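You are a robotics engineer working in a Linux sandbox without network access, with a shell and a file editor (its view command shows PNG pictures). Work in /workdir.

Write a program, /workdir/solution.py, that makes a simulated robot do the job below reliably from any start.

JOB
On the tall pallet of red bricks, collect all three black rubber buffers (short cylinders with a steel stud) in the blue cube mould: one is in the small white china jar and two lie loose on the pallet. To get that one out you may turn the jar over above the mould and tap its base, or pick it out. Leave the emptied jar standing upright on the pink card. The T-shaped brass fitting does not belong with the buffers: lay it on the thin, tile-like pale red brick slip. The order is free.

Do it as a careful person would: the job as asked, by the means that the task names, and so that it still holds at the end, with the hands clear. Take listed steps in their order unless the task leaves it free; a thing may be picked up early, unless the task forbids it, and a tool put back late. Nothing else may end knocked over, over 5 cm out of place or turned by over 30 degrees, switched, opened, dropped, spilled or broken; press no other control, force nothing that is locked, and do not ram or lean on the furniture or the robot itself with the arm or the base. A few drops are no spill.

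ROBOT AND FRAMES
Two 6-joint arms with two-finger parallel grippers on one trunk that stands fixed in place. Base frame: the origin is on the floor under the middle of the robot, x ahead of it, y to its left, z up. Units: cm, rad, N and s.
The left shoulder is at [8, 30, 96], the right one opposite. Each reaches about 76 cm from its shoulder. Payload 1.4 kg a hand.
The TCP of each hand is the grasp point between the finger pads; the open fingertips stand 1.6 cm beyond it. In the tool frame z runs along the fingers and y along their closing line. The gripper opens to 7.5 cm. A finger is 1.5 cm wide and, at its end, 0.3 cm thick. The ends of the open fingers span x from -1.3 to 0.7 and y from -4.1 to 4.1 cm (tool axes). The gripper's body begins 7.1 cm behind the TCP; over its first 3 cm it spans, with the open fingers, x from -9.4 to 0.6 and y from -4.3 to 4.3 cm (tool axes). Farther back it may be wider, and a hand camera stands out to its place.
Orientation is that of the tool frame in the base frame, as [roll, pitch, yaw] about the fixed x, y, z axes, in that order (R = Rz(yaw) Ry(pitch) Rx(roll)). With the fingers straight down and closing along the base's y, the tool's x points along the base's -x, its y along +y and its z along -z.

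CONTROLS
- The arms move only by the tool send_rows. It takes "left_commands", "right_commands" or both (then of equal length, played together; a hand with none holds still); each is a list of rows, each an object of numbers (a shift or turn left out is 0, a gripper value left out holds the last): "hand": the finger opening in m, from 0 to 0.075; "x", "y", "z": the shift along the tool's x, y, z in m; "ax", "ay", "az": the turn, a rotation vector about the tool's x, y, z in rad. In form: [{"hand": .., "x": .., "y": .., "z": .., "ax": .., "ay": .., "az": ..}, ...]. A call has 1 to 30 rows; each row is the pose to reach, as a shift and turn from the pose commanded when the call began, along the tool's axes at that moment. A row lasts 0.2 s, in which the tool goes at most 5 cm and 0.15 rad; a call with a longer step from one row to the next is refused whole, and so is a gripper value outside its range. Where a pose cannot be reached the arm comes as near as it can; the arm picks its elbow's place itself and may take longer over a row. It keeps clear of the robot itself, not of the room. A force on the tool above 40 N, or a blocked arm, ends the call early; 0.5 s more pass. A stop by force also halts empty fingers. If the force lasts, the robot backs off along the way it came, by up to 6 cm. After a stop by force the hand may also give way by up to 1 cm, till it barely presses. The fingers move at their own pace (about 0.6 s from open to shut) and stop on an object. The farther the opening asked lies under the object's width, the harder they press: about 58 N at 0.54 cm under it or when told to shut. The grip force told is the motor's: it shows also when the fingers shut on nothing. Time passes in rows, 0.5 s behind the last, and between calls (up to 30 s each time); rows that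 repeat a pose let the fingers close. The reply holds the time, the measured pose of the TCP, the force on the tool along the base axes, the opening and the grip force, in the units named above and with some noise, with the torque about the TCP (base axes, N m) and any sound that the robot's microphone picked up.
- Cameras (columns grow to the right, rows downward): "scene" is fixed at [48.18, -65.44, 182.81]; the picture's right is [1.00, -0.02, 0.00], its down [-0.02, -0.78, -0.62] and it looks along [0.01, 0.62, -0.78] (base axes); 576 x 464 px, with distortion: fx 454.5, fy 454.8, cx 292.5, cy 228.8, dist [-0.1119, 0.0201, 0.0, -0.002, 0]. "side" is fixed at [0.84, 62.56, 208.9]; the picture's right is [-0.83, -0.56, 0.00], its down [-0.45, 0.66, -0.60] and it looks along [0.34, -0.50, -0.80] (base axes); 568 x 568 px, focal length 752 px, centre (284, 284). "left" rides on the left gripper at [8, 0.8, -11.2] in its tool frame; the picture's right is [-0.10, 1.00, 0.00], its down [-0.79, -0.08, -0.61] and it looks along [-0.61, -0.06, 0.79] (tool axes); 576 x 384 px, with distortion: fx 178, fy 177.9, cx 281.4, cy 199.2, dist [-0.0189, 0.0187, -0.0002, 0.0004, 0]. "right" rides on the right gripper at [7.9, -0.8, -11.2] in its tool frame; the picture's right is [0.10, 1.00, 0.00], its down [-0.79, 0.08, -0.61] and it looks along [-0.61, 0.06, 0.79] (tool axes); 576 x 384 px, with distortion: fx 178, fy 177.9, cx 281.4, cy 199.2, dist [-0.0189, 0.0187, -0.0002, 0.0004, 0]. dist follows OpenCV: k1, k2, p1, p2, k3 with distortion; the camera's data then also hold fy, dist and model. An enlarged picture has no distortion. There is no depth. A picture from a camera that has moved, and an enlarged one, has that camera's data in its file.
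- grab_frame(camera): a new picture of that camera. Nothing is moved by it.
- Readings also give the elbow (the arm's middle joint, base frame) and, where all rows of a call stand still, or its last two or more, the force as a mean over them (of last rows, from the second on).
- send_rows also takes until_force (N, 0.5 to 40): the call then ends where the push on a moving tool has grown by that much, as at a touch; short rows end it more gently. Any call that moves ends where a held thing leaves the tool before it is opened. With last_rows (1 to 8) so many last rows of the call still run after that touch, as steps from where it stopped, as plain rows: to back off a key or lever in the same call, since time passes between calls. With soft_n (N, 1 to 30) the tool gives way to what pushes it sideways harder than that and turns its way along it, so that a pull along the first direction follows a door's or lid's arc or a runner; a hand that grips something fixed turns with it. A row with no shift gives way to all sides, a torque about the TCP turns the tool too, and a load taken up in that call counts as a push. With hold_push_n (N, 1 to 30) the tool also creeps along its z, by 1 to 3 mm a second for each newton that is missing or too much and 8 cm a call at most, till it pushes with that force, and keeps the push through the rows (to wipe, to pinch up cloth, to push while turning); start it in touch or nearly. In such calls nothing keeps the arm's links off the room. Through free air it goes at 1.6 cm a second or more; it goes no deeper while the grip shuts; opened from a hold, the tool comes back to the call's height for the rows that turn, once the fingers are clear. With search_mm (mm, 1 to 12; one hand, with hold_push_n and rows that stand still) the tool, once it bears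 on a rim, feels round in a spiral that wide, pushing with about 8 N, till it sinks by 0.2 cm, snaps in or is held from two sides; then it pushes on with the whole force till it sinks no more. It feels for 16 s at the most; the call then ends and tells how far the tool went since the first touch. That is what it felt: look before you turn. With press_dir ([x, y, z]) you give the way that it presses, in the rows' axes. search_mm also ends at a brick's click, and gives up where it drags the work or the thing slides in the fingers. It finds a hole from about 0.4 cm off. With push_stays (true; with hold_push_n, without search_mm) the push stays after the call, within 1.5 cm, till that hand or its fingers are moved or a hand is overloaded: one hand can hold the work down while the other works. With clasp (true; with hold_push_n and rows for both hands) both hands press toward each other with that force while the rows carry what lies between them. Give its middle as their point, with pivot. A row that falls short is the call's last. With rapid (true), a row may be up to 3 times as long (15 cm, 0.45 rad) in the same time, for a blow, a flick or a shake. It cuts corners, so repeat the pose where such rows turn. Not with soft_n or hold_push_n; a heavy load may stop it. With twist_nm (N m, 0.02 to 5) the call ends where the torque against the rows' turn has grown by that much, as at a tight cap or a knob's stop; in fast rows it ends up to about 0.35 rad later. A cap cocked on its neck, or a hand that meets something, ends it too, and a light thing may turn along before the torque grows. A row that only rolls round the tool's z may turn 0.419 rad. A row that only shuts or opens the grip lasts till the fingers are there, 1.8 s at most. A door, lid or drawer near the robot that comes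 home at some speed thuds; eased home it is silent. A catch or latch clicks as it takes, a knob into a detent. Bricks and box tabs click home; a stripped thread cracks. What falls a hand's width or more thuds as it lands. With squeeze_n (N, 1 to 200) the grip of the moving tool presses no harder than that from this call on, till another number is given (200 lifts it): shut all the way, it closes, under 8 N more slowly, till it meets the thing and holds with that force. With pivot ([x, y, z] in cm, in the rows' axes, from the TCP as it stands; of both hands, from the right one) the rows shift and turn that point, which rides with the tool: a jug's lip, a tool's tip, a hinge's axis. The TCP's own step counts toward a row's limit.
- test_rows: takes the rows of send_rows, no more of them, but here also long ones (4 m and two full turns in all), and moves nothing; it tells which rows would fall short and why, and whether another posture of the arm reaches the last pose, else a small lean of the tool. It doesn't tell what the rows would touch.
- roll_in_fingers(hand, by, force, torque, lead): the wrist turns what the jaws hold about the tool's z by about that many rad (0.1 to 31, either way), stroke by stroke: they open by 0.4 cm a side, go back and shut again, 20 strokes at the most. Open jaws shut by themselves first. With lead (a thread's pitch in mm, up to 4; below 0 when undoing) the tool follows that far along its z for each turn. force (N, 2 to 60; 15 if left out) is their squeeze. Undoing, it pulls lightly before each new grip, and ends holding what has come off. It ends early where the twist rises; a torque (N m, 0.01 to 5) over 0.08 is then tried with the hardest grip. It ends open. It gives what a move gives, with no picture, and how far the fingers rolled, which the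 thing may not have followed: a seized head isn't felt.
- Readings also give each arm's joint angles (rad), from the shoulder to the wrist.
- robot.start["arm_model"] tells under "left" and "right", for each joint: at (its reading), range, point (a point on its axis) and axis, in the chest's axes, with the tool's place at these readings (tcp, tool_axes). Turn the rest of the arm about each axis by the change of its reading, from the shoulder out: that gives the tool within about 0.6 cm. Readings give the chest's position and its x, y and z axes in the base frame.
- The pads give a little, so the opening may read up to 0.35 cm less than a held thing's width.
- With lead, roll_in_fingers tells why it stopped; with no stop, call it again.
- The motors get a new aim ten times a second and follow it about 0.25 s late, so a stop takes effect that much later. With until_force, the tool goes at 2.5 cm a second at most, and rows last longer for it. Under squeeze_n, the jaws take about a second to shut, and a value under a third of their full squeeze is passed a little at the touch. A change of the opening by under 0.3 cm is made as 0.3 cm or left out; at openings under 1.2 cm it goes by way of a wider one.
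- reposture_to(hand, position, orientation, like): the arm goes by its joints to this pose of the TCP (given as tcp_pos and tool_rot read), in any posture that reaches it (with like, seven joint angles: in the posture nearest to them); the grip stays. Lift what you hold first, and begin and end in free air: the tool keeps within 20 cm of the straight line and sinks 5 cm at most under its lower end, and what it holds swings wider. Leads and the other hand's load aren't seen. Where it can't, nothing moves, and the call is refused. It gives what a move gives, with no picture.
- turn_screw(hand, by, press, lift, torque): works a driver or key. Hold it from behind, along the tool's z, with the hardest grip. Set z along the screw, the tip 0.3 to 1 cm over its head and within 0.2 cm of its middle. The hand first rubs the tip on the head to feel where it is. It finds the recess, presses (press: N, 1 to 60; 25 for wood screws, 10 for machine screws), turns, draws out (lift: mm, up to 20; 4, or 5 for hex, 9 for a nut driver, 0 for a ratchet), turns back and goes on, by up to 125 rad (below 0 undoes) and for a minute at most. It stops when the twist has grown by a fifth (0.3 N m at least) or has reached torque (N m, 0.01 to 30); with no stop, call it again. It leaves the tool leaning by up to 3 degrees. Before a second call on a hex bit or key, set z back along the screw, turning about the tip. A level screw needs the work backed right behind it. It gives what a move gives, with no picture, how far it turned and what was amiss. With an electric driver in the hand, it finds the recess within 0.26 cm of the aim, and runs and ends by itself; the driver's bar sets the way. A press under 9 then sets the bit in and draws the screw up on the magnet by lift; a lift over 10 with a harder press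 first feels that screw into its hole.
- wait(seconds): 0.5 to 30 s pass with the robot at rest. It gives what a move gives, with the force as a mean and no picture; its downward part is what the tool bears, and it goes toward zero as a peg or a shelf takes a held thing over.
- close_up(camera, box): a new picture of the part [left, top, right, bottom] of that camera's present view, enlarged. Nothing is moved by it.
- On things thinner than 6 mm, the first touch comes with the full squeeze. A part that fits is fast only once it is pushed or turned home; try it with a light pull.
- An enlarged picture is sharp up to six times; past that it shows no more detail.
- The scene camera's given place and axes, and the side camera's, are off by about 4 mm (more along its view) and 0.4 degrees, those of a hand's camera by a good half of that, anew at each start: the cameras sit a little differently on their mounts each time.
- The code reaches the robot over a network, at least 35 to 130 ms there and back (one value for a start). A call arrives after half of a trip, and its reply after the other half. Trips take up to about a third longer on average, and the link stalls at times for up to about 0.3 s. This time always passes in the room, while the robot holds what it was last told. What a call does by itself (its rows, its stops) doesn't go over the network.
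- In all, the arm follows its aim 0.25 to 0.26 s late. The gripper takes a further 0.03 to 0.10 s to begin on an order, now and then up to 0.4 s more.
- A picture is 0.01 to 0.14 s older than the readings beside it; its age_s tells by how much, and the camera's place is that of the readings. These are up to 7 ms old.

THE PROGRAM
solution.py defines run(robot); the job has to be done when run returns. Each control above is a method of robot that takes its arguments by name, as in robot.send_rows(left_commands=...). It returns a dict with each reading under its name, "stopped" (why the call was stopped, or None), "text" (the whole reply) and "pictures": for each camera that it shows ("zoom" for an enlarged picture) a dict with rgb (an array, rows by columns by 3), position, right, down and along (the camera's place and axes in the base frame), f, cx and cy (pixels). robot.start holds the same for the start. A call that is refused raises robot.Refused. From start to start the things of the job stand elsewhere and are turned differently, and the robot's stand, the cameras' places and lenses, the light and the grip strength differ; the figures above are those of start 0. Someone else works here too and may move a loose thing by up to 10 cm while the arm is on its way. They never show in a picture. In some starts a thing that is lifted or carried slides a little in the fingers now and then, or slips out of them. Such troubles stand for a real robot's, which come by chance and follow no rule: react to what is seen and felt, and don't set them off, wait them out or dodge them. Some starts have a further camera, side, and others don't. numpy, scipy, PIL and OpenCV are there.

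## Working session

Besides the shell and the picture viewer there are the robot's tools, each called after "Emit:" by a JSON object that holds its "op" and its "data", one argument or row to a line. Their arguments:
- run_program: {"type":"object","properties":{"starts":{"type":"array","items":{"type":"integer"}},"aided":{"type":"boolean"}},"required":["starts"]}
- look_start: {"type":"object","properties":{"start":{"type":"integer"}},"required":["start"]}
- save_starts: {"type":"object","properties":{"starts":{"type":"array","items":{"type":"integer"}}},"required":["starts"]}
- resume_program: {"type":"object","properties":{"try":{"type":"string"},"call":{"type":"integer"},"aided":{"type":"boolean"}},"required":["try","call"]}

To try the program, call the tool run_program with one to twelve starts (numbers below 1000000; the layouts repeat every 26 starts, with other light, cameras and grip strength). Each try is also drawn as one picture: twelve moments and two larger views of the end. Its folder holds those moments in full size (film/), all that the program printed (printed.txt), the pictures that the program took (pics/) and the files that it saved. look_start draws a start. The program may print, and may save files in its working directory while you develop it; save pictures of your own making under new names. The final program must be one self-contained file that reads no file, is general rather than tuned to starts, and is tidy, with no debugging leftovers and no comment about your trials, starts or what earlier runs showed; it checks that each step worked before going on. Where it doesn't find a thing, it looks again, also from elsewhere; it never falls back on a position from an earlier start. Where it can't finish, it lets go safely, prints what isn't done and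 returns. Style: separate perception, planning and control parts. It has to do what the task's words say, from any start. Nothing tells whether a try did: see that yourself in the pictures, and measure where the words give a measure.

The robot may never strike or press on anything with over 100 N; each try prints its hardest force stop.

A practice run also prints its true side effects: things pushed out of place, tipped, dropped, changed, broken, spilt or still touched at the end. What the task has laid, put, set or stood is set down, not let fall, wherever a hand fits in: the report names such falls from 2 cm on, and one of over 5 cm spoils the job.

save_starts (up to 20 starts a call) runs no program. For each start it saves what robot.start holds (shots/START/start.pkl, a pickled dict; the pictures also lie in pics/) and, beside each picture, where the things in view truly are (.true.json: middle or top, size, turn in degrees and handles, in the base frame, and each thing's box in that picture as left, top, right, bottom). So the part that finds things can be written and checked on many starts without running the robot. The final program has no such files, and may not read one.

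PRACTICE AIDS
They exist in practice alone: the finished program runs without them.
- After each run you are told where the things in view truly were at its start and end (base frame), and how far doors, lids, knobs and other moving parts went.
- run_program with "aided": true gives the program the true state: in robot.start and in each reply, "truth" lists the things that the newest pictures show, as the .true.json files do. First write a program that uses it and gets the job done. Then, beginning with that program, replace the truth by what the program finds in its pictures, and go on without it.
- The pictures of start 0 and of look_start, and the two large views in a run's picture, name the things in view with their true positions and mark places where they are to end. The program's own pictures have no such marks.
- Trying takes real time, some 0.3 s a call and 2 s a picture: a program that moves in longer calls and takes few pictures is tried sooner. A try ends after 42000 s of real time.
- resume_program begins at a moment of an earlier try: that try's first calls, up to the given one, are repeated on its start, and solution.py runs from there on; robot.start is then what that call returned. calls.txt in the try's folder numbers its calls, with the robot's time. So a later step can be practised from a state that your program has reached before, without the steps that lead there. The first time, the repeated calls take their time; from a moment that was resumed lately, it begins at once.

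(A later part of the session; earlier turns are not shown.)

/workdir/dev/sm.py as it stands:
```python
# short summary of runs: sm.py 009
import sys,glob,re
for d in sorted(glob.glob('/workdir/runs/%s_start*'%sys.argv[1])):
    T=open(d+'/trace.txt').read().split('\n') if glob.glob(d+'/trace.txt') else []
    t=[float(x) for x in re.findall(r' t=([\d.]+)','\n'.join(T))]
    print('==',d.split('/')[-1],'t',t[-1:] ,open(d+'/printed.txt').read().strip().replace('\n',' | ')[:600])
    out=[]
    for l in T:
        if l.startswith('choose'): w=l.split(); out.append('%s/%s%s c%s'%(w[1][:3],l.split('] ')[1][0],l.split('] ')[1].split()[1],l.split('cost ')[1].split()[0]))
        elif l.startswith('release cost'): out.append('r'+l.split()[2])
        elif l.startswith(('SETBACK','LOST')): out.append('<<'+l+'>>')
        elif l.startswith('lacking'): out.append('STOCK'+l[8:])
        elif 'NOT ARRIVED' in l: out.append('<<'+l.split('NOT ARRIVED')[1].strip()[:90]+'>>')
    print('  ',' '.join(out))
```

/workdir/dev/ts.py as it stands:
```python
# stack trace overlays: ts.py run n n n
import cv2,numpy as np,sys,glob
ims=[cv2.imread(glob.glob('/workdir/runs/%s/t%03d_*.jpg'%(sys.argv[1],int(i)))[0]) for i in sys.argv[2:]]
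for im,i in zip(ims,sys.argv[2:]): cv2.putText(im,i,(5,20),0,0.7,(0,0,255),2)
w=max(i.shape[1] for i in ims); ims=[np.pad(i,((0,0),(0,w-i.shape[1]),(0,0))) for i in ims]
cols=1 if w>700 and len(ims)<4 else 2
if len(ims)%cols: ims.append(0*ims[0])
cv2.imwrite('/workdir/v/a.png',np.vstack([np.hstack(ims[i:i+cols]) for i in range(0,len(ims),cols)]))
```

Emit:
{"op": "run_program", "data": {
  "starts": [24,18,20,2,5,6],
  "aided": true
}}

```text
start 24: the program ran to its end; ended at 356 s after 132 calls; force stops 0; side effects: none; picture: runs/010_start24/film.png
truly, at the start (base frame, cm): rubber buffer middle [66.3, -9.6, 97.7], turned 130.0 degrees; empty cube mould middle [56.2, 1.5, 99.9], turned 130.0 degrees; rubber buffer middle [41.6, 18.0, 96.9], turned 130.0 degrees; rubber buffer middle [49.4, 21.3, 96.9], turned 130.0 degrees; sugar bowl middle [66.3, -9.6, 97.7], turned 130.0 degrees; index card middle [74.7, -19.5, 94.6], turned 130.0 degrees; brass tee middle [47.7, 11.3, 95.5], turned 130.0 degrees; brick slip middle [76.1, 9.8, 106.6], turned -168.0 degrees; facing brick middle [65.7, 21.4, 100.0], turned -140.0 degrees; facing brick middle [69.7, 16.1, 100.0], turned -140.0 degrees
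truly, at the end (base frame, cm): rubber buffer middle [59.5, 0.5, 97.7], turned 140.0 degrees; empty cube mould middle [56.2, 1.5, 99.9], turned 130.0 degrees; rubber buffer middle [57.1, 4.2, 97.7], turned 118.0 degrees; rubber buffer middle [55.5, -0.6, 97.7], turned 82.0 degrees; sugar bowl middle [74.4, -19.5, 98.0], turned 120.0 degrees; index card middle [74.7, -19.5, 94.6], turned 130.0 degrees; brass tee middle [70.7, 7.8, 108.5], turned -151.0 degrees; brick slip middle [76.1, 9.8, 106.6], turned -168.0 degrees; facing brick middle [65.7, 21.4, 100.0], turned -140.0 degrees; facing brick middle [69.7, 16.1, 100.0], turned -140.0 degrees
Done.

start 18: the program ran to its end; ended at 373 s after 142 calls; force stops 0; side effects: none; picture: runs/010_start18/film.png
truly, at the start (base frame, cm): rubber buffer middle [46.8, -19.5, 97.7], turned 96.0 degrees; empty cube mould middle [44.9, 0.2, 99.9], turned 6.0 degrees; rubber buffer middle [38.9, 18.5, 96.9], turned -115.0 degrees; rubber buffer middle [59.9, 20.8, 96.9], turned 84.0 degrees; sugar bowl middle [46.8, -19.5, 97.7], turned 96.0 degrees; index card middle [50.5, -35.1, 94.6], turned -85.0 degrees; brass tee middle [41.7, 9.5, 95.5], turned -80.0 degrees; brick slip middle [65.8, -9.0, 106.6], turned 158.0 degrees; facing brick middle [63.8, 6.4, 100.0], turned -174.0 degrees; facing brick middle [66.8, -26.5, 100.1], turned -174.0 degrees; facing brick middle [67.5, -33.0, 100.0], turned -174.0 degrees; facing brick middle [66.4, -19.9, 100.1], turned -174.0 degrees; facing brick middle [65.5, -13.3, 100.1], turned -174.0 degrees; facing brick middle [64.1, -0.2, 100.0], turned -174.0 degrees; facing brick middle [68.5, -39.6, 100.1], turned -174.0 degrees; facing brick middle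 [67.1, -25.9, 108.5], turned -172.0 degrees
truly, at the end (base frame, cm): rubber buffer middle [47.4, 1.9, 97.7], turned 77.0 degrees; empty cube mould middle [44.9, 0.2, 99.9], turned 6.0 degrees; rubber buffer middle [44.8, -2.2, 97.7], turned -160.0 degrees; rubber buffer middle [48.2, -2.0, 100.3], turned 93.0 degrees; sugar bowl middle [49.9, -34.2, 98.0], turned 55.0 degrees; index card middle [50.5, -35.1, 94.6], turned -85.0 degrees; brass tee middle [59.5, -5.5, 108.5], turned -21.0 degrees; brick slip middle [65.8, -9.0, 106.6], turned 158.0 degrees; facing brick middle [67.1, -25.9, 108.5], turned -172.0 degrees; facing brick middle [66.8, -26.5, 100.1], turned -174.0 degrees; facing brick middle [67.5, -33.0, 100.0], turned -174.0 degrees; facing brick middle [66.4, -19.9, 100.1], turned -174.0 degrees; facing brick middle [68.5, -39.6, 100.1], turned -174.0 degrees; facing brick middle [68.9, -46.1, 100.1], turned -174.0 degrees; facing brick middle [65.5, -13.3, 100.1], turned -174.0 degrees
Done.

start 20: the program ran to its end; ended at 367 s after 134 calls; force stops 0; side effects: none; picture: runs/010_start20/film.png
truly, at the start (base frame, cm): rubber buffer middle [42.4, -10.1, 97.7], turned 91.0 degrees; empty cube mould middle [41.6, 4.9, 99.9], turned 91.0 degrees; rubber buffer middle [38.3, 25.2, 96.9], turned -131.0 degrees; rubber buffer middle [47.1, 22.8, 96.9], turned 180.0 degrees; sugar bowl middle [42.4, -10.1, 97.7], turned 91.0 degrees; index card middle [41.2, -26.4, 94.6], turned 80.0 degrees; brass tee middle [42.9, 14.8, 95.5], turned 41.0 degrees; brick slip middle [62.2, -1.2, 106.6], turned 153.0 degrees; facing brick middle [61.5, 14.4, 100.0], turned -179.0 degrees; facing brick middle [61.3, 7.7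, 100.0], turned -179.0 degrees; facing brick middle [62.6, -45.1, 100.1], turned -179.0 degrees; facing brick middle [62.2, -38.4, 100.1], turned -179.0 degrees; facing brick middle [62.7, -51.6, 100.1], turned -179.0 degrees; facing brick middle [62.4, -31.9, 100.1], turned -179.0 degrees; facing brick middle [62.9, -58.3, 100.1], turned -179.0 degrees; facing brick middle [61.8, 1.2, 100.1], turned -179.0 degrees
truly, at the end (base frame, cm): rubber buffer middle [44.2, 7.5, 97.7], turned 127.0 degrees; empty cube mould middle [41.6, 4.9, 99.9], turned 91.0 degrees; rubber buffer middle [44.0, 2.7, 97.7], turned -140.0 degrees; rubber buffer middle [39.3, 5.3, 97.7], turned -163.0 degrees; sugar bowl middle [41.1, -26.4, 98.0], turned 62.0 degrees; index card middle [41.2, -26.4, 94.6], turned 80.0 degrees; brass tee middle [59.4, -0.5, 108.5], turned 63.0 degrees; brick slip middle [62.2, -1.2, 106.6], turned 153.0 degrees; facing brick middle [62.4, -31.9, 100.1], turned -179.0 degrees; facing brick middle [62.2, -38.4, 100.1], turned -179.0 degrees; facing brick middle [62.1, -18.2, 108.5], turned -177.0 degrees; facing brick middle [62.0, -25.2, 100.0], turned -179.0 degrees; facing brick middle [62.6, -45.1, 100.1], turned -179.0 degrees; facing brick middle [61.8, -18.7, 100.1], turned -179.0 degrees; facing brick middle [61.6, 14.3, 100.0], turned -178.0 degrees; facing brick middle [62.7, -51.6, 100.1], turned -179.0 degrees
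transfer: no hand gets at the tee
Done.

start 2: the program ran to its end; ended at 354 s after 130 calls; force stops 0; side effects: none; picture: runs/010_start2/film.png
truly, at the start (base frame, cm): rubber buffer middle [51.1, -14.0, 97.7], turned 91.0 degrees; empty cube mould middle [50.3, 0.9, 99.9], turned 91.0 degrees; rubber buffer middle [49.4, 22.9, 96.9], turned 91.0 degrees; rubber buffer middle [57.6, 20.6, 96.9], turned 91.0 degrees; sugar bowl middle [51.1, -14.0, 97.7], turned 91.0 degrees; index card middle [51.3, -27.0, 94.6], turned 91.0 degrees; brass tee middle [49.9, 13.9, 95.5], turned 91.0 degrees; brick slip middle [70.9, -5.2, 106.6], turned 153.0 degrees; facing brick middle [70.6, -29.3, 100.0], turned -179.0 degrees; facing brick middle [70.4, -22.8, 100.1], turned -179.0 degrees; facing brick middle [71.0, -35.9, 100.1], turned -179.0 degrees; facing brick middle [70.8, -42.5, 100.1], turned -179.0 degrees; facing brick middle [70.6, -16.1, 100.1], turned -179.0 degrees
truly, at the end (base frame, cm): rubber buffer middle [52.8, 3.5, 97.7], turned 82.0 degrees; empty cube mould middle [50.3, 0.9, 99.9], turned 91.0 degrees; rubber buffer middle [52.9, -1.8, 97.7], turned 97.0 degrees; rubber buffer middle [48.9, -0.2, 97.7], turned 100.0 degrees; sugar bowl middle [51.3, -27.0, 98.0], turned 69.0 degrees; index card middle [51.3, -27.0, 94.6], turned 91.0 degrees; brass tee middle [65.2, -2.9, 108.5], turned 77.0 degrees; brick slip middle [70.9, -5.2, 106.6], turned 153.0 degrees; facing brick middle [70.7, -22.2, 108.5], turned -177.0 degrees; facing brick middle [70.6, -29.3, 100.0], turned -179.0 degrees; facing brick middle [71.0, -35.9, 100.1], turned -179.0 degrees; facing brick middle [70.8, -42.5, 100.1], turned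 -179.0 degrees; facing brick middle [70.4, -22.8, 100.1], turned -179.0 degrees; facing brick middle [71.2, -49.1, 100.1], turned -179.0 degrees; facing brick middle [70.6, -16.1, 100.1], turned -179.0 degrees
Done.

start 5: the program ran to its end; ended at 442 s after 112 calls; force stops 0; side effects: none; picture: runs/010_start5/film.png
truly, at the start (base frame, cm): rubber buffer middle [51.5, -5.4, 97.7], turned 94.0 degrees; empty cube mould middle [50.1, 9.6, 99.9], turned 94.0 degrees; rubber buffer middle [44.8, 26.2, 96.9], turned 179.0 degrees; rubber buffer middle [53.8, 26.7, 96.9], turned 177.0 degrees; sugar bowl middle [51.5, -5.4, 97.7], turned 94.0 degrees; index card middle [51.3, -23.2, 94.6], turned -37.0 degrees; brass tee middle [49.9, 20.1, 95.5], turned -113.0 degrees; brick slip middle [70.9, 4.4, 106.6], turned 155.0 degrees; facing brick middle [69.5, 19.9, 100.0], turned -176.0 degrees; facing brick middle [72.5, -32.8, 100.1], turned -177.0 degrees; facing brick middle [72.4, -26.3, 100.1], turned -177.0 degrees; facing brick middle [69.6, 13.2, 100.0], turned -176.0 degrees; facing brick middle [71.7, -19.7, 100.0], turned -176.0 degrees
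truly, at the end (base frame, cm): rubber buffer middle [51.5, -5.4, 97.7], turned 93.0 degrees; empty cube mould middle [50.3, 9.0, 99.9], turned 93.0 degrees; rubber buffer middle [53.1, 8.0, 97.7], turned 176.0 degrees; rubber buffer middle [47.7, 8.5, 97.3], turned -18.0 degrees; sugar bowl middle [51.5, -5.4, 97.7], turned 94.0 degrees; index card middle [51.3, -23.2, 94.6], turned -37.0 degrees; brass tee middle [49.9, 20.1, 95.5], turned -113.0 degrees; brick slip middle [70.9, 4.4, 106.6], turned 155.0 degrees; facing brick middle [69.5, 19.9, 100.0], turned -176.0 degrees; facing brick middle [72.5, -32.8, 100.1], turned -177.0 degrees; facing brick middle [69.6, 13.2, 100.0], turned -176.0 degrees
pick: there is no room for the hand
transfer: the buffer is not in its place
transfer: no hand gets at the buffer
place: the arm did not get there
transfer: the arm did not get there
pick: something is in the way
transfer: the arm did not get there
pick: the fingers did not get to it
transfer: the arm did not get there
transfer: no hand gets at the buffer
pick: the arm did not get there
transfer: the arm did not get there
pick: something is in the way
transfer: the tee is not in its place
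pick: something is in the way
transfer: the arm did not get there
take_stock: the arm did not get there
Not done: tee not in its place, jar not in its place, buffer not in its place

start 6: the program ran to its end; ended at 344 s after 134 calls; force stops 0; side effects: none; picture: runs/010_start6/film.png
truly, at the start (base frame, cm): rubber buffer middle [54.2, -9.6, 97.7], turned 93.0 degrees; empty cube mould middle [52.8, 5.3, 99.9], turned 93.0 degrees; rubber buffer middle [50.0, 25.8, 96.9], turned -66.0 degrees; rubber buffer middle [58.6, 31.1, 96.9], turned 104.0 degrees; sugar bowl middle [54.2, -9.6, 97.7], turned 93.0 degrees; index card middle [54.4, -28.2, 94.6], turned 61.0 degrees; brass tee middle [54.9, 18.2, 95.5], turned -124.0 degrees; brick slip middle [73.7, 0.1, 106.6], turned 155.0 degrees
truly, at the end (base frame, cm): rubber buffer middle [55.7, 8.1, 97.7], turned 113.0 degrees; empty cube mould middle [52.8, 5.4, 99.9], turned 93.0 degrees; rubber buffer middle [55.2, 2.8, 97.7], turned -65.0 degrees; rubber buffer middle [51.9, 5.8, 97.7], turned 101.0 degrees; sugar bowl middle [54.4, -28.1, 98.0], turned 79.0 degrees; index card middle [54.4, -28.2, 94.6], turned 61.0 degrees; brass tee middle [69.5, 1.2, 108.5], turned -102.0 degrees; brick slip middle [73.7, 0.1, 106.6], turned 155.0 degrees
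Done.
```

```bash
cd /workdir && python dev/sm.py 010; grep -v "^      miss" runs/010_start5/trace.txt | cut -c1-230 | head -150
```

```text
== 010_start18 t [372.6] Done.
   STOCK[] buf/r0 c4.7 r2.8 r2.6 jar/r0 c6.8 r8.5 r8.0 r7.8 buf/l0 c4.1 r3.5 r3.4 buf/l0 c6.2 r6.3 r6.4 r6.5 tee/l4 c3.4 r2.3 r0.6 r0.9 STOCK[]
== 010_start2 t [354.3] Done.
   STOCK[] buf/r0 c5.3 r3.8 r3.6 jar/r1 c0.9 r0.0 r0.0 buf/l0 c3.5 r3.2 r3.1 buf/l0 c4.7 r4.3 r4.0 tee/l1 c3.2 r2.8 r2.2 STOCK[]
== 010_start20 t [366.5] transfer: no hand gets at the tee | Done.
   STOCK[] buf/r0 c4.2 r2.8 r2.9 jar/r1 c0.7 r0.0 r0.0 buf/l0 c3.2 r2.5 r2.4 buf/l0 c2.6 r1.4 r1.2 tee/l3 c25.2 <<SETBACK transfer no hand gets at the tee>> tee/l3 c25.2 r0.6 r0.4 STOCK[]
== 010_start24 t [355.9] Done.
   STOCK[] buf/r1 c14.7 r4.6 r4.1 jar/r0 c2.4 r0.1 r0.2 buf/r0 c6.8 r5.8 r6.1 buf/l0 c4.9 r5.2 r4.5 tee/l5 c4.1 r4.0 r3.9 STOCK[]
== 010_start5 t [441.5] pick: there is no room for the hand | transfer: the buffer is not in its place | transfer: no hand gets at the buffer | place: the arm did not get there | transfer: the arm did not get there | pick: something is in the way | transfer: the arm did not get there | pick: the fingers did not get to it | transfer: the arm did not get there | transfer: no hand gets at the buffer | pick: the arm did not get there | transfer: the arm did not get there | pick: something is in the way | transfer: the tee is not in its place | pick: something is in the way | transfer: the arm did not get there | take_sto
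   STOCK[] buf/l1 c7.3 <<SETBACK pick there is no room for the hand>> <<SETBACK transfer the buffer is not in its place>> buf/l0 c43.1 <<SETBACK transfer no hand gets at the buffer>> buf/l0 c3.9 r2.6 r2.5 buf/l0 c5.3 r7.2 r6.9 <<left hand out of reach, approached as far as the arm can: row 1 (row 1: the arm can't take>> <<SETBACK place the arm did not get there>> <<SETBACK transfer the arm did not get there>> tee/l2 c9.1 <<SETBACK pick something is in the way>> <<SETBACK transfer the arm did not get there>> tee/l2 c8.1 <<SETBACK pick the fingers did not get to it>> <<SETBACK transfer the arm did not get there>> buf/l0 c41.4 <<SETBACK transfer no hand gets at the buffer>> buf/l0 c41.4 <<SETBACK pick the arm did not get there>> <<SETBACK transfer the arm did not get there>> tee/l2 c5.2 <<SETBACK pick something is in the way>> <<SETBACK transfer the tee is not in its place>> tee/l2 c3.8 <<SETBACK pick something is in the way>> <<SETBACK transfer the arm did not get there>> <<SETBACK take_stock the arm did not get there>>
== 010_start6 t [343.8] Done.
   STOCK[] buf/r1 c8.7 r6.0 r5.3 jar/r0 c1.3 r0.0 r0.0 buf/l0 c3.3 r3.3 r2.7 buf/l0 c5.3 r4.4 r4.3 tee/l0 c2.8 r2.1 r1.2 STOCK[]
   send 1 t=3.0 rows 11 l aim-read [-0.07  0.04  0.23  0.08 -0.49  0.1 ] F [-0.4, -0.1, -4.1] w 7.5 0.0   
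   send 2 t=5.8 rows 11 r aim-read [-0.21 -0.1   0.14 -0.   -0.32 -0.06] F [-0.1, -0.1, -2.6] w 7.5 0.0   
#1 overview None None mou:1.0/0.63 sli:1.0/0.97 thi:1.0/0.72 car:0.7/0.70 tee:1.0/0.92 buf:1.0/0.97 buf:1.0/0.85 
   send 4 t=9.5 rows 6 l aim-read [-0.   -0.01 -0.26 -0.03  0.23 -0.34] F [-3.9, 2.0, -5.7] w 7.5 0.0   
#2 look l tcp [ 41.4  21.2 116.1] err [0.2 0.4 0.1 0.5 2.2 0.8] mou:1.0/0.93 sli:0.7/0.87 thi:0.4/0.67 car:1.0/0.95 tee:1.0/0.88 buf:1.0/0.90 buf:1.0/0.94 
#3 survey l tcp [ 41.4  21.2 116.1] err [0.2 0.4 0.1 0.5 2.2 0.8] mou:1.0/0.93 sli:0.7/0.87 thi:0.4/0.67 car:1.0/0.95 tee:1.0/0.88 buf:1.0/0.90 buf:1.0/0.94 jar:0.8/0.77 
   send 6 t=12.4 rows 7 l aim-read [-0.01  0.07 -0.   -0.33 -0.53  0.19] F [2.3, -1.4, 3.6] w 7.5 0.2   
   send 7 t=14.6 rows 7 r aim-read [-0.11  0.19 -0.08 -0.01  0.29  0.15] F [4.2, 0.8, 5.1] w 7.5 0.1   
#4 look r tcp [ 39.4 -15.1 116.4] err [ 0.4 -0.2  0.7 -2.7 -1.5  0.4] mou:0.9/0.88 sli:0.8/0.94 thi:0.6/0.63 car:0.9/1.00 buf:1.0/0.87 jar:1.0/0.88 
#5 survey r tcp [ 39.4 -15.1 116.4] err [ 0.4 -0.2  0.7 -2.7 -1.5  0.4] mou:0.9/0.88 sli:0.8/0.94 thi:0.6/0.63 car:0.9/1.00 buf:1.0/0.87 jar:1.0/0.88 
lacking []
choose buffer [52.19 -5.55 95.3 ] left 1 cost 7.3 [ 3.92 38.3   1.48]
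   send 9 t=46.9 rows 8 r aim-read [-0.35  0.04 -0.3   0.14 -0.19 -0.22] F [2.2, -1.8, 6.0] w 7.5 0.0   
   send 10 t=51.1 rows 18 l aim-read [ 0.33 -0.4  -0.25 -0.26 -0.04  0.07] F [-6.8, 6.4, -4.6] w 1.73 0.0   
#6 look l tcp [ 51.6  -4.8 108.3] err [ 0.6  0.5 -0.8  1.2  2.4  1.2] sli:0.6/0.90 thi:0.4/0.26 car:1.0/0.98 jar:0.9/0.95 *buf:0.1/0.54 [52.26 -3.6  95.3 ]
refined 44.1 42.2 [14.92 37.16  1.34]
SETBACK pick there is no room for the hand
SETBACK transfer the buffer is not in its place
choose buffer [52.26 -3.6  95.3 ] left 0 cost 43.1 [27.2  47.9   0.46]
SETBACK transfer no hand gets at the buffer
choose buffer [45.25 26.33 94.5 ] left 0 cost 3.9 [ 7.27 22.36  2.2 ]
   send 13 t=84.6 rows 13 l aim-read [-0.43  0.19  0.1  -0.48  0.05  0.26] F [5.2, -1.5, 2.5] w 2.43 0.1   
#7 look l tcp [ 43.9  26.2 108.3] err [ 0.2  0.4 -0.4  0.1  1.9 -0. ] mou:1.0/0.90 sli:0.7/0.80 thi:0.6/0.35 tee:1.0/0.95 buf:1.0/0.93 *buf:1.0/0.96 jar:0.3/0.81 [45.27 26.28 94.5 ]
refined 3.9 1.1 [ 6.19 21.26  2.11]
   send 16 t=94.1 rows 9 l aim-read [ 0.05  0.02 -0.18 -0.03  0.62 -0.1 ] F [-5.7, 0.6, -3.4] w 2.43 0.0   
#8 look l tcp [ 44.4  26.5 102.8] err [ 0.1  0.4 -0.1  0.1  1.8 -0.1] mou:1.0/0.85 sli:0.3/0.96 thi:0.3/0.76 tee:1.0/0.92 buf:0.7/0.96 *buf:1.0/0.95 jar:0.1/0.76 [45.27 26.3  94.5 ]
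   send 19 t=96.2 rows 5 l aim-read [ 0.12 -0.11 -0.15 -0.15  0.42  0.09] F [-6.5, 1.2, -4.5] w 2.43 0.0   
#9 look l tcp [44.6 26.4 99.4] err [ 0.1  0.5 -0.   0.   1.9  0.2] mou:0.7/1.00 sli:0.2/1.00 thi:0.2/0.81 tee:0.8/0.89 buf:0.6/0.88 *buf:0.8/0.94 [45.24 26.28 94.5 ]
at grip, off [-0.11  0.15  0.04]
   send 22 t=98.0 rows 2 l aim-read [ 0.07 -0.16 -0.22 -0.25  0.3  -0.01] F [-1.1, 1.1, 0.7] w 0.59 52.8   
gripped 0.59
   send 23 t=101.0 rows 12 l aim-read [ 0.19 -0.1   0.44  0.08 -1.28 -0.08] F [3.6, 1.4, 3.9] w 0.58 53.2   
release cost 2.6 [ 2.2  -1.06 19.55  9.15 -0.44  0.15  0.23  0.4 ]
   send 24 t=108.1 rows 8 l aim-read [ 0.07  0.09 -0.05 -0.07 -0.04  0.25] F [-0.6, 0.9, -0.3] w 0.58 52.9   
held [-0.06 -0.04 -0.05 -2.57 -0.12  0.25] 0.58
#10 look l tcp [ 46.6  10.5 112.6] err [ 0.3  0.3 -0.1  0.8  2.5  0.9] *mou:0.8/0.93 sli:0.3/0.88 thi:0.9/0.56 car:0.9/0.94 tee:1.0/0.97 buf:1.0/0.92 jar:0.8/0.94 buf:0.4/0.15 [50.56  9.4  94.5 ]
release cost 2.5 [ 2.19 -1.06 22.61  8.18  2.1   0.12  0.26  0.4 ]
   send 27 t=114.1 rows 17 l aim-read [ 0.31 -0.07 -0.35 -0.    0.17 -0.09] F [-0.1, 0.2, 1.5] w 0.58 52.9   
held None 0.58
#11 look l tcp [ 50.5   9.6 102.1] err [-0.   0.3 -0.2  0.7  1.8  0.3] *mou:0.8/0.99 thi:0.3/0.86 car:0.3/0.94 tee:0.7/0.96 buf:1.0/0.94 jar:0.7/0.95 [50.53  9.55 94.5 ]
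   send 30 t=116.0 rows 4 l aim-read [ 0.51 -0.08  0.05 -0.02 -0.8   0.19] F [-7.5, 2.6, -3.5] w 0.58 53.4   
at release, off [ 0.11 -0.07 -0.07] 0.58
   send 31 t=117.7 rows 2 l aim-read [ 0.52 -0.09  0.05 -0.07 -0.86  0.16] F [0.3, -1.0, -0.3] w 2.38 0.0   
   send 32 t=121.8 rows 18 l aim-read [-0.08 -0.02  0.17  0.13 -0.04  0.19] F [-2.2, 2.8, -3.7] w 2.38 0.1   
#12 look l tcp [ 46.5  11.1 112.7] err [ 0.3  0.4 -0.1  0.7  2.5  0.8] mou:1.0/0.94 sli:0.5/0.96 thi:0.9/0.65 car:0.8/0.95 tee:1.0/0.98 buf:1.0/0.92 jar:0.8/0.86 buf:0.4/0.35 *buf:0.4/0.85 [53.34  8.51 95.3 ]
choose buffer [54.21 26.77 94.5 ] left 0 cost 5.3 [-7.09 28.75  2.6 ]
   send 35 t=142.4 rows 8 l aim-read [-0.17  0.1   0.32 -0.09 -0.74 -0.24] F [7.3, -1.7, 3.9] w 2.38 0.0   
#13 look l tcp [ 53.1  26.9 107.3] err [ 0.4  0.3 -0.6 -0.2  2.4 -0.1] mou:0.5/0.85 sli:0.4/0.88 thi:0.4/0.72 tee:1.0/0.88 *buf:1.0/0.96 [54.21 26.68 94.5 ]
refined 5.0 0.5 [-6.78 29.22  2.44]
   send 38 t=150.7 rows 10 l aim-read [-0.   -0.11 -0.14 -0.07  0.63 -0.04] F [-8.8, 0.4, -4.8] w 2.38 0.1   
#14 look l tcp [ 53.3  27.  102.6] err [ 0.3  0.5 -0.4 -0.4  2.3 -0.2] mou:0.5/1.00 sli:0.3/0.96 thi:0.4/0.83 tee:1.0/0.92 *buf:1.0/0.96 [54.23 26.67 94.5 ]
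   send 41 t=152.7 rows 5 l aim-read [ 0.1  -0.06 -0.24  0.03  0.43  0.05] F [-7.8, -0.2, -2.0] w 2.38 0.0   
#15 look l tcp [53.5 26.7 99.6] err [ 0.3  0.5 -0.2 -0.2  2.5 -0.2] mou:0.5/1.00 sli:0.2/0.93 thi:0.2/1.00 tee:1.0/0.93 *buf:0.9/0.95 [54.22 26.71 94.5 ]
at grip, off [-0.16 -0.1   0.25]
   send 44 t=154.3 rows 2 l aim-read [ 0.1  -0.08 -0.2  -0.12  0.17 -0.  ] F [-5.4, 1.0, -0.4] w 0.59 52.9   
gripped 0.59
   send 45 t=157.5 rows 13 l aim-read [ 0.11  0.01  0.87 -0.03 -1.88 -0.16] F [3.2, -0.6, 0.2] w 0.59 53.5   
release cost 7.2 [ 2.31 -1.81 12.26  1.94 -0.02  3.48 -0.02  0.95]
   send 46 t=163.6 rows 8 l aim-read [ 0.26 -0.17  0.19 -0.13 -0.41  0.23] F [-5.8, 5.0, -7.2] w 0.59 52.9   
held [-0.07 -0.42 -0.09  0.87  1.02 -1.53] 0.59
#16 look l tcp [ 47.7  11.1 115.9] err [ 0.5  0.5 -0.3  0.5  2.6  0.7] *mou:0.7/0.90 sli:0.4/0.89 thi:0.9/0.69 car:1.0/0.89 tee:0.1/1.00 jar:0.8/0.92 buf:0.1/0.17 buf:0.7/0.95 [50.63  9.43 94.5 ]
release cost 6.9 [ 2.38 -2.06 11.72  0.88 -0.47  3.49 -0.04  0.91]
   send 49 t=169.7 rows 16 l aim-read [ 0.14 -0.28 -0.1   0.2  -0.08  0.01] F [-8.8, 4.4, -5.6] w 0.58 52.9   
held [ 0.2  -0.04  0.15 -0.4   0.48 -1.7 ] 0.58
#17 look l tcp [ 51.7   8.8 106.1] err [ 0.3  0.6 -0.2  0.7  2.5  0.7] *mou:0.7/0.95 sli:0.2/0.89 thi:0.5/0.33 car:0.8/1.00 tee:0.6/1.00 jar:0.7/0.96 buf:0.2/0.73 [50.61  9.41 94.5 ]
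   send 52 t=171.6 rows 4 l aim-read [ 0.23 -0.33 -1.6   0.75  1.66  0.2 ] F [1.8, -1.2, 6.2] w 0.58 52.5   
at release, off [-0.28  0.13  1.22] 0.58
   send 53 t=172.6 rows 2 l aim-read [ 0.21 -0.33 -2.93  0.79  3.22  0.1 ] F [1.2, -2.2, 11.8] w 0.58 53.4   
corrected, off [0.15 0.12 1.09]
   send 54 t=174.4 rows 2 l aim-read [ 0.28 -0.31 -3.18  0.77  3.52  0.09] F [-0.7, -0.3, -0.7] w 2.38 0.1 NOT ARRIVED  left hand out of reach, approached as far as the arm can: row 1 (row 1: the arm can't take that pose from this
   send 55 t=178.2 rows 16 l aim-read [-0.44  0.63  3.82 -0.42 -0.95 -0.23] F [-1.1, 0.6, -2.6] w 2.38 0.0   
   send 56 t=179.8 rows 5 l aim-read [-0.16  0.4   2.97  0.1   0.32 -0.14] F [3.7, -2.9, 4.8] w 2.38 0.0   
   send 57 t=181.5 rows 5 l aim-read [-0.28  0.2   3.05 -0.03  0.19  0.33] F [-3.4, 1.8, -4.4] w 2.38 0.1   
SETBACK place the arm did not get there
   send 58 t=183.3 rows 6 l aim-read [-0.53  0.59  3.99 -0.3  -0.87 -0.18] F [0.8, -0.7, -2.3] w 2.38 0.1   
   send 59 t=185.1 rows 6 l aim-read [-0.28  0.35  3.11 -0.02  0.2  -0.14] F [2.0, -1.3, 2.8] w 2.38 0.1   
   send 60 t=186.9 rows 6 l aim-read [-0.3   0.19  3.14 -0.17  0.15  0.15] F [-3.6, 2.9, -4.5] w 2.38 0.1   
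SETBACK transfer the arm did not get there
choose tee [49.62 20.27 94.5 ] left 2 cost 9.1 [ 1.8  50.43  0.05]
   send 61 t=219.5 rows 10 l aim-read [-0.24  0.47  2.68  0.09  0.25 -0.33] F [1.1, -0.9, 1.8] w 5.98 0.0   
   send 62 t=221.3 rows 5 l aim-read [-0.26  0.46  3.8  -0.35 -1.03 -0.1 ] F [5.1, -0.7, 1.6] w 5.98 0.0   
   send 63 t=222.5 rows 3 l aim-read [-0.02  0.38  3.19 -0.13  0.24  0.11] F [-5.3, 0.9, -4.4] w 5.98 0.1   
#18 look l tcp [ 49.1  20.2 102.9] err [ 0.1  0.3 -0.4  0.5  1.7  0.8] mou:0.9/1.00 sli:0.2/1.00 thi:0.1/1.00 car:0.7/0.85 *tee:1.0/0.93 jar:0.2/0.69 [49.65 20.27 94.5 ]
refined 9.0 6.6 [ 6.42 50.91  0.01]
   send 66 t=230.8 rows 11 l aim-read [-0.49  0.41  2.05  0.1   1.35 -0.25] F [0.0, 0.1, 3.2] w 5.97 0.1   
SETBACK pick something is in the way
   send 67 t=234.2 rows 14 l aim-read [-0.25  0.29  3.39 -0.31 -0.1  -0.16] F [-4.4, -0.3, -4.0] w 5.98 0.1   
   send 68 t=235.4 rows 3 l aim-read [-0.28  0.2   3.21  0.16  0.16 -0.45] F [-5.7, 0.5, -4.4] w 5.98 0.1   
   send 69 t=236.8 rows 4 l aim-read [-0.26  0.47  3.3  -0.07  0.25  0.4 ] F [-3.9, 0.1, -2.8] w 5.98 0.2   
SETBACK transfer the arm did not get there
choose tee [49.65 20.27 94.5 ] left 2 cost 8.1 [-2.29 50.62  1.23]
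   send 70 t=269.2 rows 9 l aim-read [-0.26  0.46  2.6   0.1   0.37  0.12] F [3.5, -1.0, 3.7] w 5.98 0.1   
   send 71 t=270.7 rows 4 l aim-read [-0.18  0.53  3.97 -0.11 -0.92  0.61] F [0.9, 0.0, -2.6] w 5.98 0.1   
   send 72 t=271.9 rows 3 l aim-read [-0.23  0.25  3.87 -0.48 -0.75 -0.17] F [-0.5, 0.3, -2.7] w 5.98 0.0   
#19 look l tcp [ 49.3  20.5 103.2] err [ 0.2  0.5 -0.5  0.4  1.6  1. ] mou:0.9/1.00 sli:0.1/0.73 car:0.6/1.00 *tee:1.0/0.87 jar:0.2/0.59 [49.63 20.33 94.5 ]
refined 6.2 5.0 [ 4.65 50.49  0.04]
   send 75 t=280.7 rows 15 l aim-read [-0.24  0.36  2.6  -0.    0.35 -0.36] F [0.0, 0.8, 2.5] w 5.98 0.1   
#20 look l tcp [49.4 20.4 97.9] err [ 0.1  0.6 -0.3  0.6  1.2  1.1] mou:0.8/0.88 *tee:1.0/0.98 jar:0.2/0.79 [49.7 20.3 94.5]
   send 78 t=283.0 rows 6 l aim-read [-0.72  0.38  1.19  0.49  2.07  0.13] F [-2.9, 1.0, 10.4] w 5.98 0.0   
#21 look l tcp [50.2 20.6 96.1] err [ 0.   0.6 -0.3  0.5  1.5  1. ] mou:0.7/1.00 *tee:0.9/0.99 jar:0.1/1.00 [49.63 20.41 94.5 ]
at grip, off [ 0.92  0.09 -0.2 ]
   send 81 t=284.4 rows 2 l aim-read [-0.78  0.12  2.18  0.73  1.61 -0.35] F [0.4, 2.4, 2.4] w 5.97 0.0   
corrected, off [ 1.01 -0.02 -0.09]
   send 82 t=285.6 rows 3 l aim-read [-0.99 -0.07  2.2   0.32  2.25 -1.02] F [-3.0, 1.4, -0.1] w 5.97 0.0   
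corrected, off [ 1.12 -0.14 -0.08]
SETBACK pick the fingers did not get to it
   send 83 t=289.7 rows 17 l aim-read [-0.25  0.19  3.4  -0.29 -0.06 -0.02] F [-1.9, 0.5, -2.7] w 5.98 0.0   
   send 84 t=290.9 rows 3 l aim-read [-0.13  0.42  3.2   0.24  0.3   0.33] F [-3.0, 0.0, -2.2] w 5.98 0.0   
   send 85 t=292.3 rows 4 l aim-read [-0.26  0.21  3.14 -0.39  0.31 -0.17] F [-2.7, 0.1, -2.7] w 5.98 0.0   
SETBACK transfer the arm did not get there
choose buffer [52.26 -3.6  95.3 ] left 0 cost 41.4 [30.62 54.51  0.05]
SETBACK transfer no hand gets at the buffer
choose buffer [52.26 -3.6  95.3 ] left 0 cost 41.4 [30.62 54.51  0.05]
   send 86 t=325.5 rows 13 l aim-read [-0.31  0.2   2.95  0.24  0.15  0.23] F [3.7, -2.3, 2.6] w 2.38 0.0   
   send 87 t=326.9 rows 4 l aim-read [-0.39  0.14  2.9   0.31  0.24  0.36] F [-7.9, 10.1, -5.2] w 2.38 0.0   
   send 88 t=328.8 rows 6 l aim-read [-0.36  0.16  3.   -0.03  0.03  0.16] F [4.3, -4.4, 3.0] w 2.38 0.0   
SETBACK pick the arm did not get there
   send 89 t=332.3 rows 14 l aim-read [-0.13  0.4   2.94  0.43  0.31 -0.04] F [-9.6, 7.4, -5.3] w 2.38 0.1   
   send 90 t=334.1 rows 6 l aim-read [-0.11  0.49  3.07  0.23 -0.11  0.31] F [-9.3, 7.0, -5.1] w 2.38 0.1   
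   send 91 t=335.9 rows 6 l aim-read [-0.21  0.43  3.29 -0.17 -0.09  0.43] F [-1.7, 0.5, -0.5] w 2.38 0.0   
SETBACK transfer the arm did not get there
choose tee [49.63 20.41 94.5 ] left 2 cost 5.2 [-4.76 50.62  1.1 ]
   send 92 t=369.5 rows 15 l aim-read [-0.56  0.4   2.35  0.25  0.86 -0.34] F [1.2, -1.0, 3.6] w 5.98 0.1   
   send 93 t=370.9 rows 4 l aim-read [-0.33  0.43  3.83 -0.18 -0.94 -0.14] F [0.4, -0.8, -1.9] w 5.98 0.0   
   send 94 t=372.1 rows 3 l aim-read [-0.37  0.44  3.91 -0.73 -0.93  0.31] F [-0.4, -1.8, -4.3] w 5.98 0.1   
#22 look l tcp [ 49.3  20.4 103.3] err [ 0.   0.5 -0.5  0.4  1.5  0.9] mou:0.9/0.96 sli:0.2/0.64 car:0.7/0.88 *tee:1.0/0.87 jar:0.2/0.73 [49.55 20.52 94.5 ]
refined 3.9 2.7 [ 2.65 50.28  1.1 ]
   send 97 t=380.5 rows 11 l aim-read [-0.2   0.4   2.73  0.26  0.37  0.21] F [-0.8, 1.0, 2.0] w 5.98 0.0   
SETBACK pick something is in the way
   send 98 t=383.9 rows 14 l aim-read [-0.29  0.31  3.92 -0.52 -0.96  0.07] F [1.2, 0.3, -1.9] w 5.98 0.1   
   send 99 t=385.1 rows 3 l aim-read [-0.17  0.19  3.12  0.2   0.15 -0.  ] F [-6.1, 0.7, -2.9] w 5.98 0.1   
   send 100 t=386.3 rows 3 l aim-read [-0.38  0.43  4.02 -0.3  -1.    0.31] F [0.1, -0.5, -3.8] w 5.98 0.1   
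SETBACK transfer the tee is not in its place
choose tee [49.55 20.52 94.5 ] left 2 cost 3.8 [-2.79 49.99  0.17]
   send 101 t=418.6 rows 8 l aim-read [-0.34  0.27  2.9   0.17  0.22 -0.09] F [-6.1, 1.1, -3.9] w 5.98 0.0   
   send 102 t=420.1 rows 4 l aim-read [-0.37  0.17  3.4  -0.35  0.19  0.3 ] F [-1.5, 1.7, -2.0] w 5.98 0.1   
   send 103 t=421.3 rows 3 l aim-read [-0.25  0.35  3.85 -0.35 -0.61  0.17] F [-0.7, 1.0, -2.6] w 5.98 0.0   
#23 look l tcp [ 49.3  20.8 103.1] err [ 0.   0.6 -0.4  0.4  1.6  1. ] mou:0.9/1.00 sli:0.2/0.87 thi:0.1/1.00 car:0.7/0.90 *tee:1.0/0.91 jar:0.2/0.79 [49.57 20.46 94.5 ]
refined 3.8 2.7 [ 0.19 49.75  0.  ]
   send 106 t=429.7 rows 11 l aim-read [-0.32  0.32  2.61  0.1   0.18 -0.03] F [-0.6, 0.9, 1.7] w 5.98 0.1   
SETBACK pick something is in the way
   send 107 t=433.3 rows 15 l aim-read [-0.18  0.26  3.33  0.02  0.05  0.07] F [-3.3, 2.1, -3.3] w 5.98 0.0   
   send 108 t=434.5 rows 3 l aim-read [-0.16  0.28  2.97  0.16  0.17 -0.24] F [-5.5, 0.0, -3.9] w 5.98 0.0   
   send 109 t=435.9 rows 4 l aim-read [-0.34  0.3   3.45 -0.58  0.02  0.07] F [-2.2, -1.1, -1.6] w 5.98 0.0   
SETBACK transfer the arm did not get there
   send 110 t=438.5 rows 10 l aim-read [-0.36  0.67  3.39 -0.05 -0.29  0.69] F [1.9, -1.3, -1.9] w 5.98 0.1   
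   send 111 t=439.9 rows 4 l aim-read [-0.32  0.45  3.21 -0.02  0.13 -0.21] F [-1.3, -1.4, -3.6] w 5.98 0.0   
   send 112 t=441.5 rows 5 l aim-read [-0.36  0.32  3.21 -0.05  0.04  0.17] F [-1.1, 0.7, -3.1] w 5.98 0.1   
SETBACK take_stock the arm did not get there
```

View /workdir/runs/010_start5/film.png

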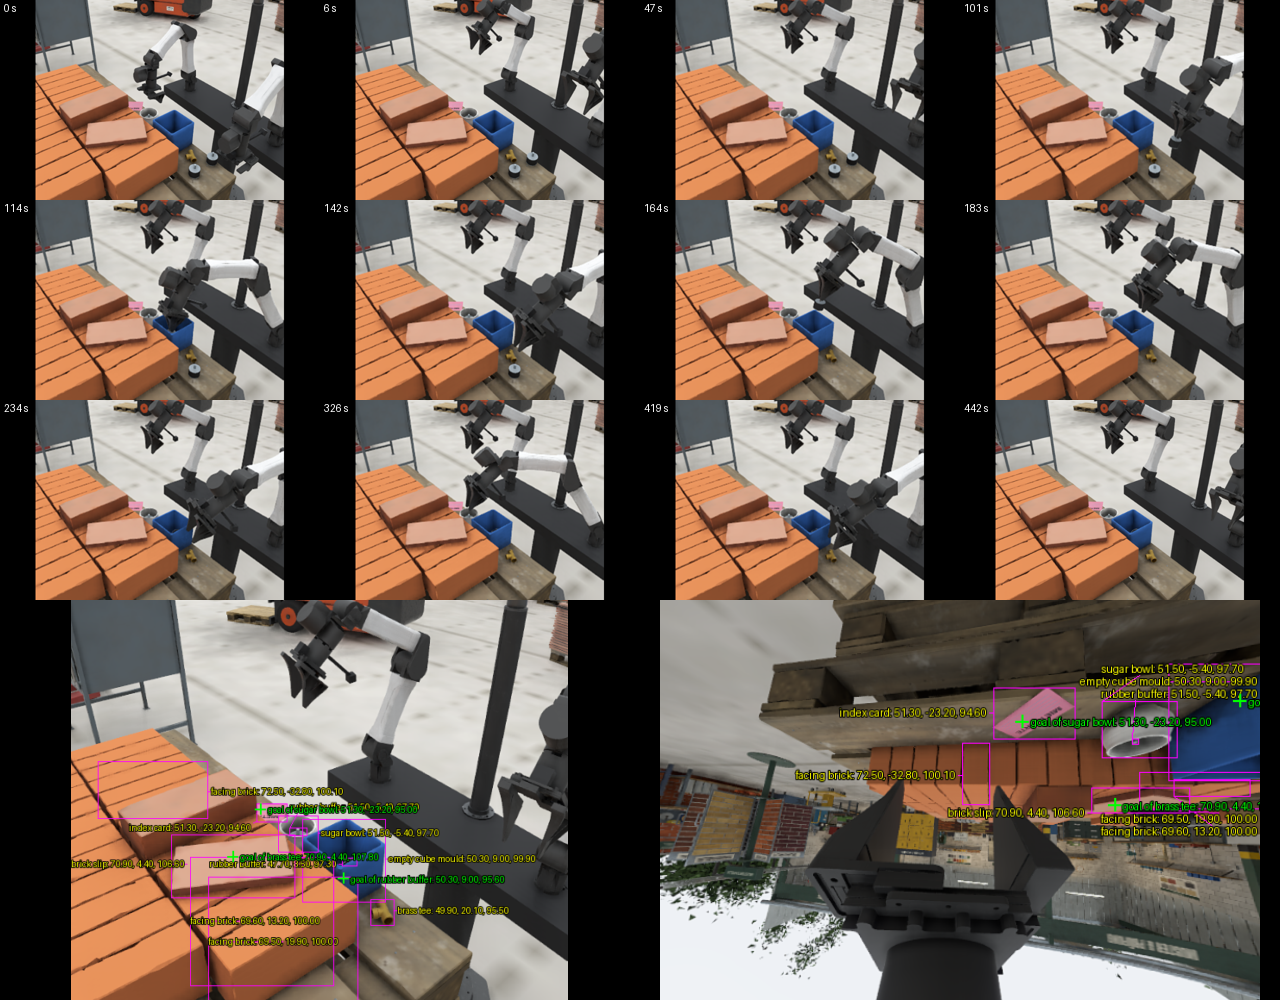

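```bash
cd /workdir && python - <<'E'
import pickle,glob
for d in sorted(glob.glob('runs/*/log.pkl')):
    try: L=pickle.load(open(d,'rb'))
    except Exception as e: continue
    for l in L:
        if len(l)==3 and isinstance(l[2],dict) and l[0]=='send_rows' and ('out of reach' in l[2].get('text','') or l[2].get('stopped')):
            r=l[2]
            print(d,len(list(l[1].values())[0]),[x for x in r['text'].split('\n') if not x.startswith(('left_','right_','chest','truth','clock'))], r['stopped'])
E
python dev/ts.py 010_start5 4 6 16 17
```

```text
runs/008_start24/log.pkl 2 ["right hand out of reach, approached as far as the arm can: row 1 (row 1: the arm can't take that pose from this posture; short by 0.0 cm and 0.052 rad)", "right joints allow a turn about the tool's z of: [2.094, -2.094]"] None
runs/008_start24/log.pkl 2 ['right hand out of reach, approached as far as the arm can: row 1 (row 1: the arm is stretched; short by 2.0 cm and 0.017 rad)', "right joints allow a turn about the tool's z of: [1.92, -2.094]"] None
runs/009_start20/log.pkl 12 ["left joints allow a turn about the tool's z of: [1.571, -2.443]", 'stopped in row 12 (left hand): the held thing left the tool; the commanded pose is now the measured one'] stopped in row 12 (left hand): the held thing left the tool; the commanded pose is now the measured one
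runs/009_start24/log.pkl 2 ["right hand out of reach, approached as far as the arm can: row 1 (row 1: the arm can't take that pose from this posture; short by 0.0 cm and 0.07 rad)", "right joints allow a turn about the tool's z of: [1.92, -2.094]"] None
runs/009_start24/log.pkl 4 ['right hand out of reach, approached as far as the arm can: row 1 (row 1: the arm is stretched; short by 1.9 cm and 0.017 rad)', "right joints allow a turn about the tool's z of: [0.349, -0.524]"] None
runs/010_start5/log.pkl 2 ["left hand out of reach, approached as far as the arm can: row 1 (row 1: the arm can't take that pose from this posture; short by 0.0 cm and 0.07 rad)", "left joints allow a turn about the tool's z of: [2.269, -1.92]"] None
```

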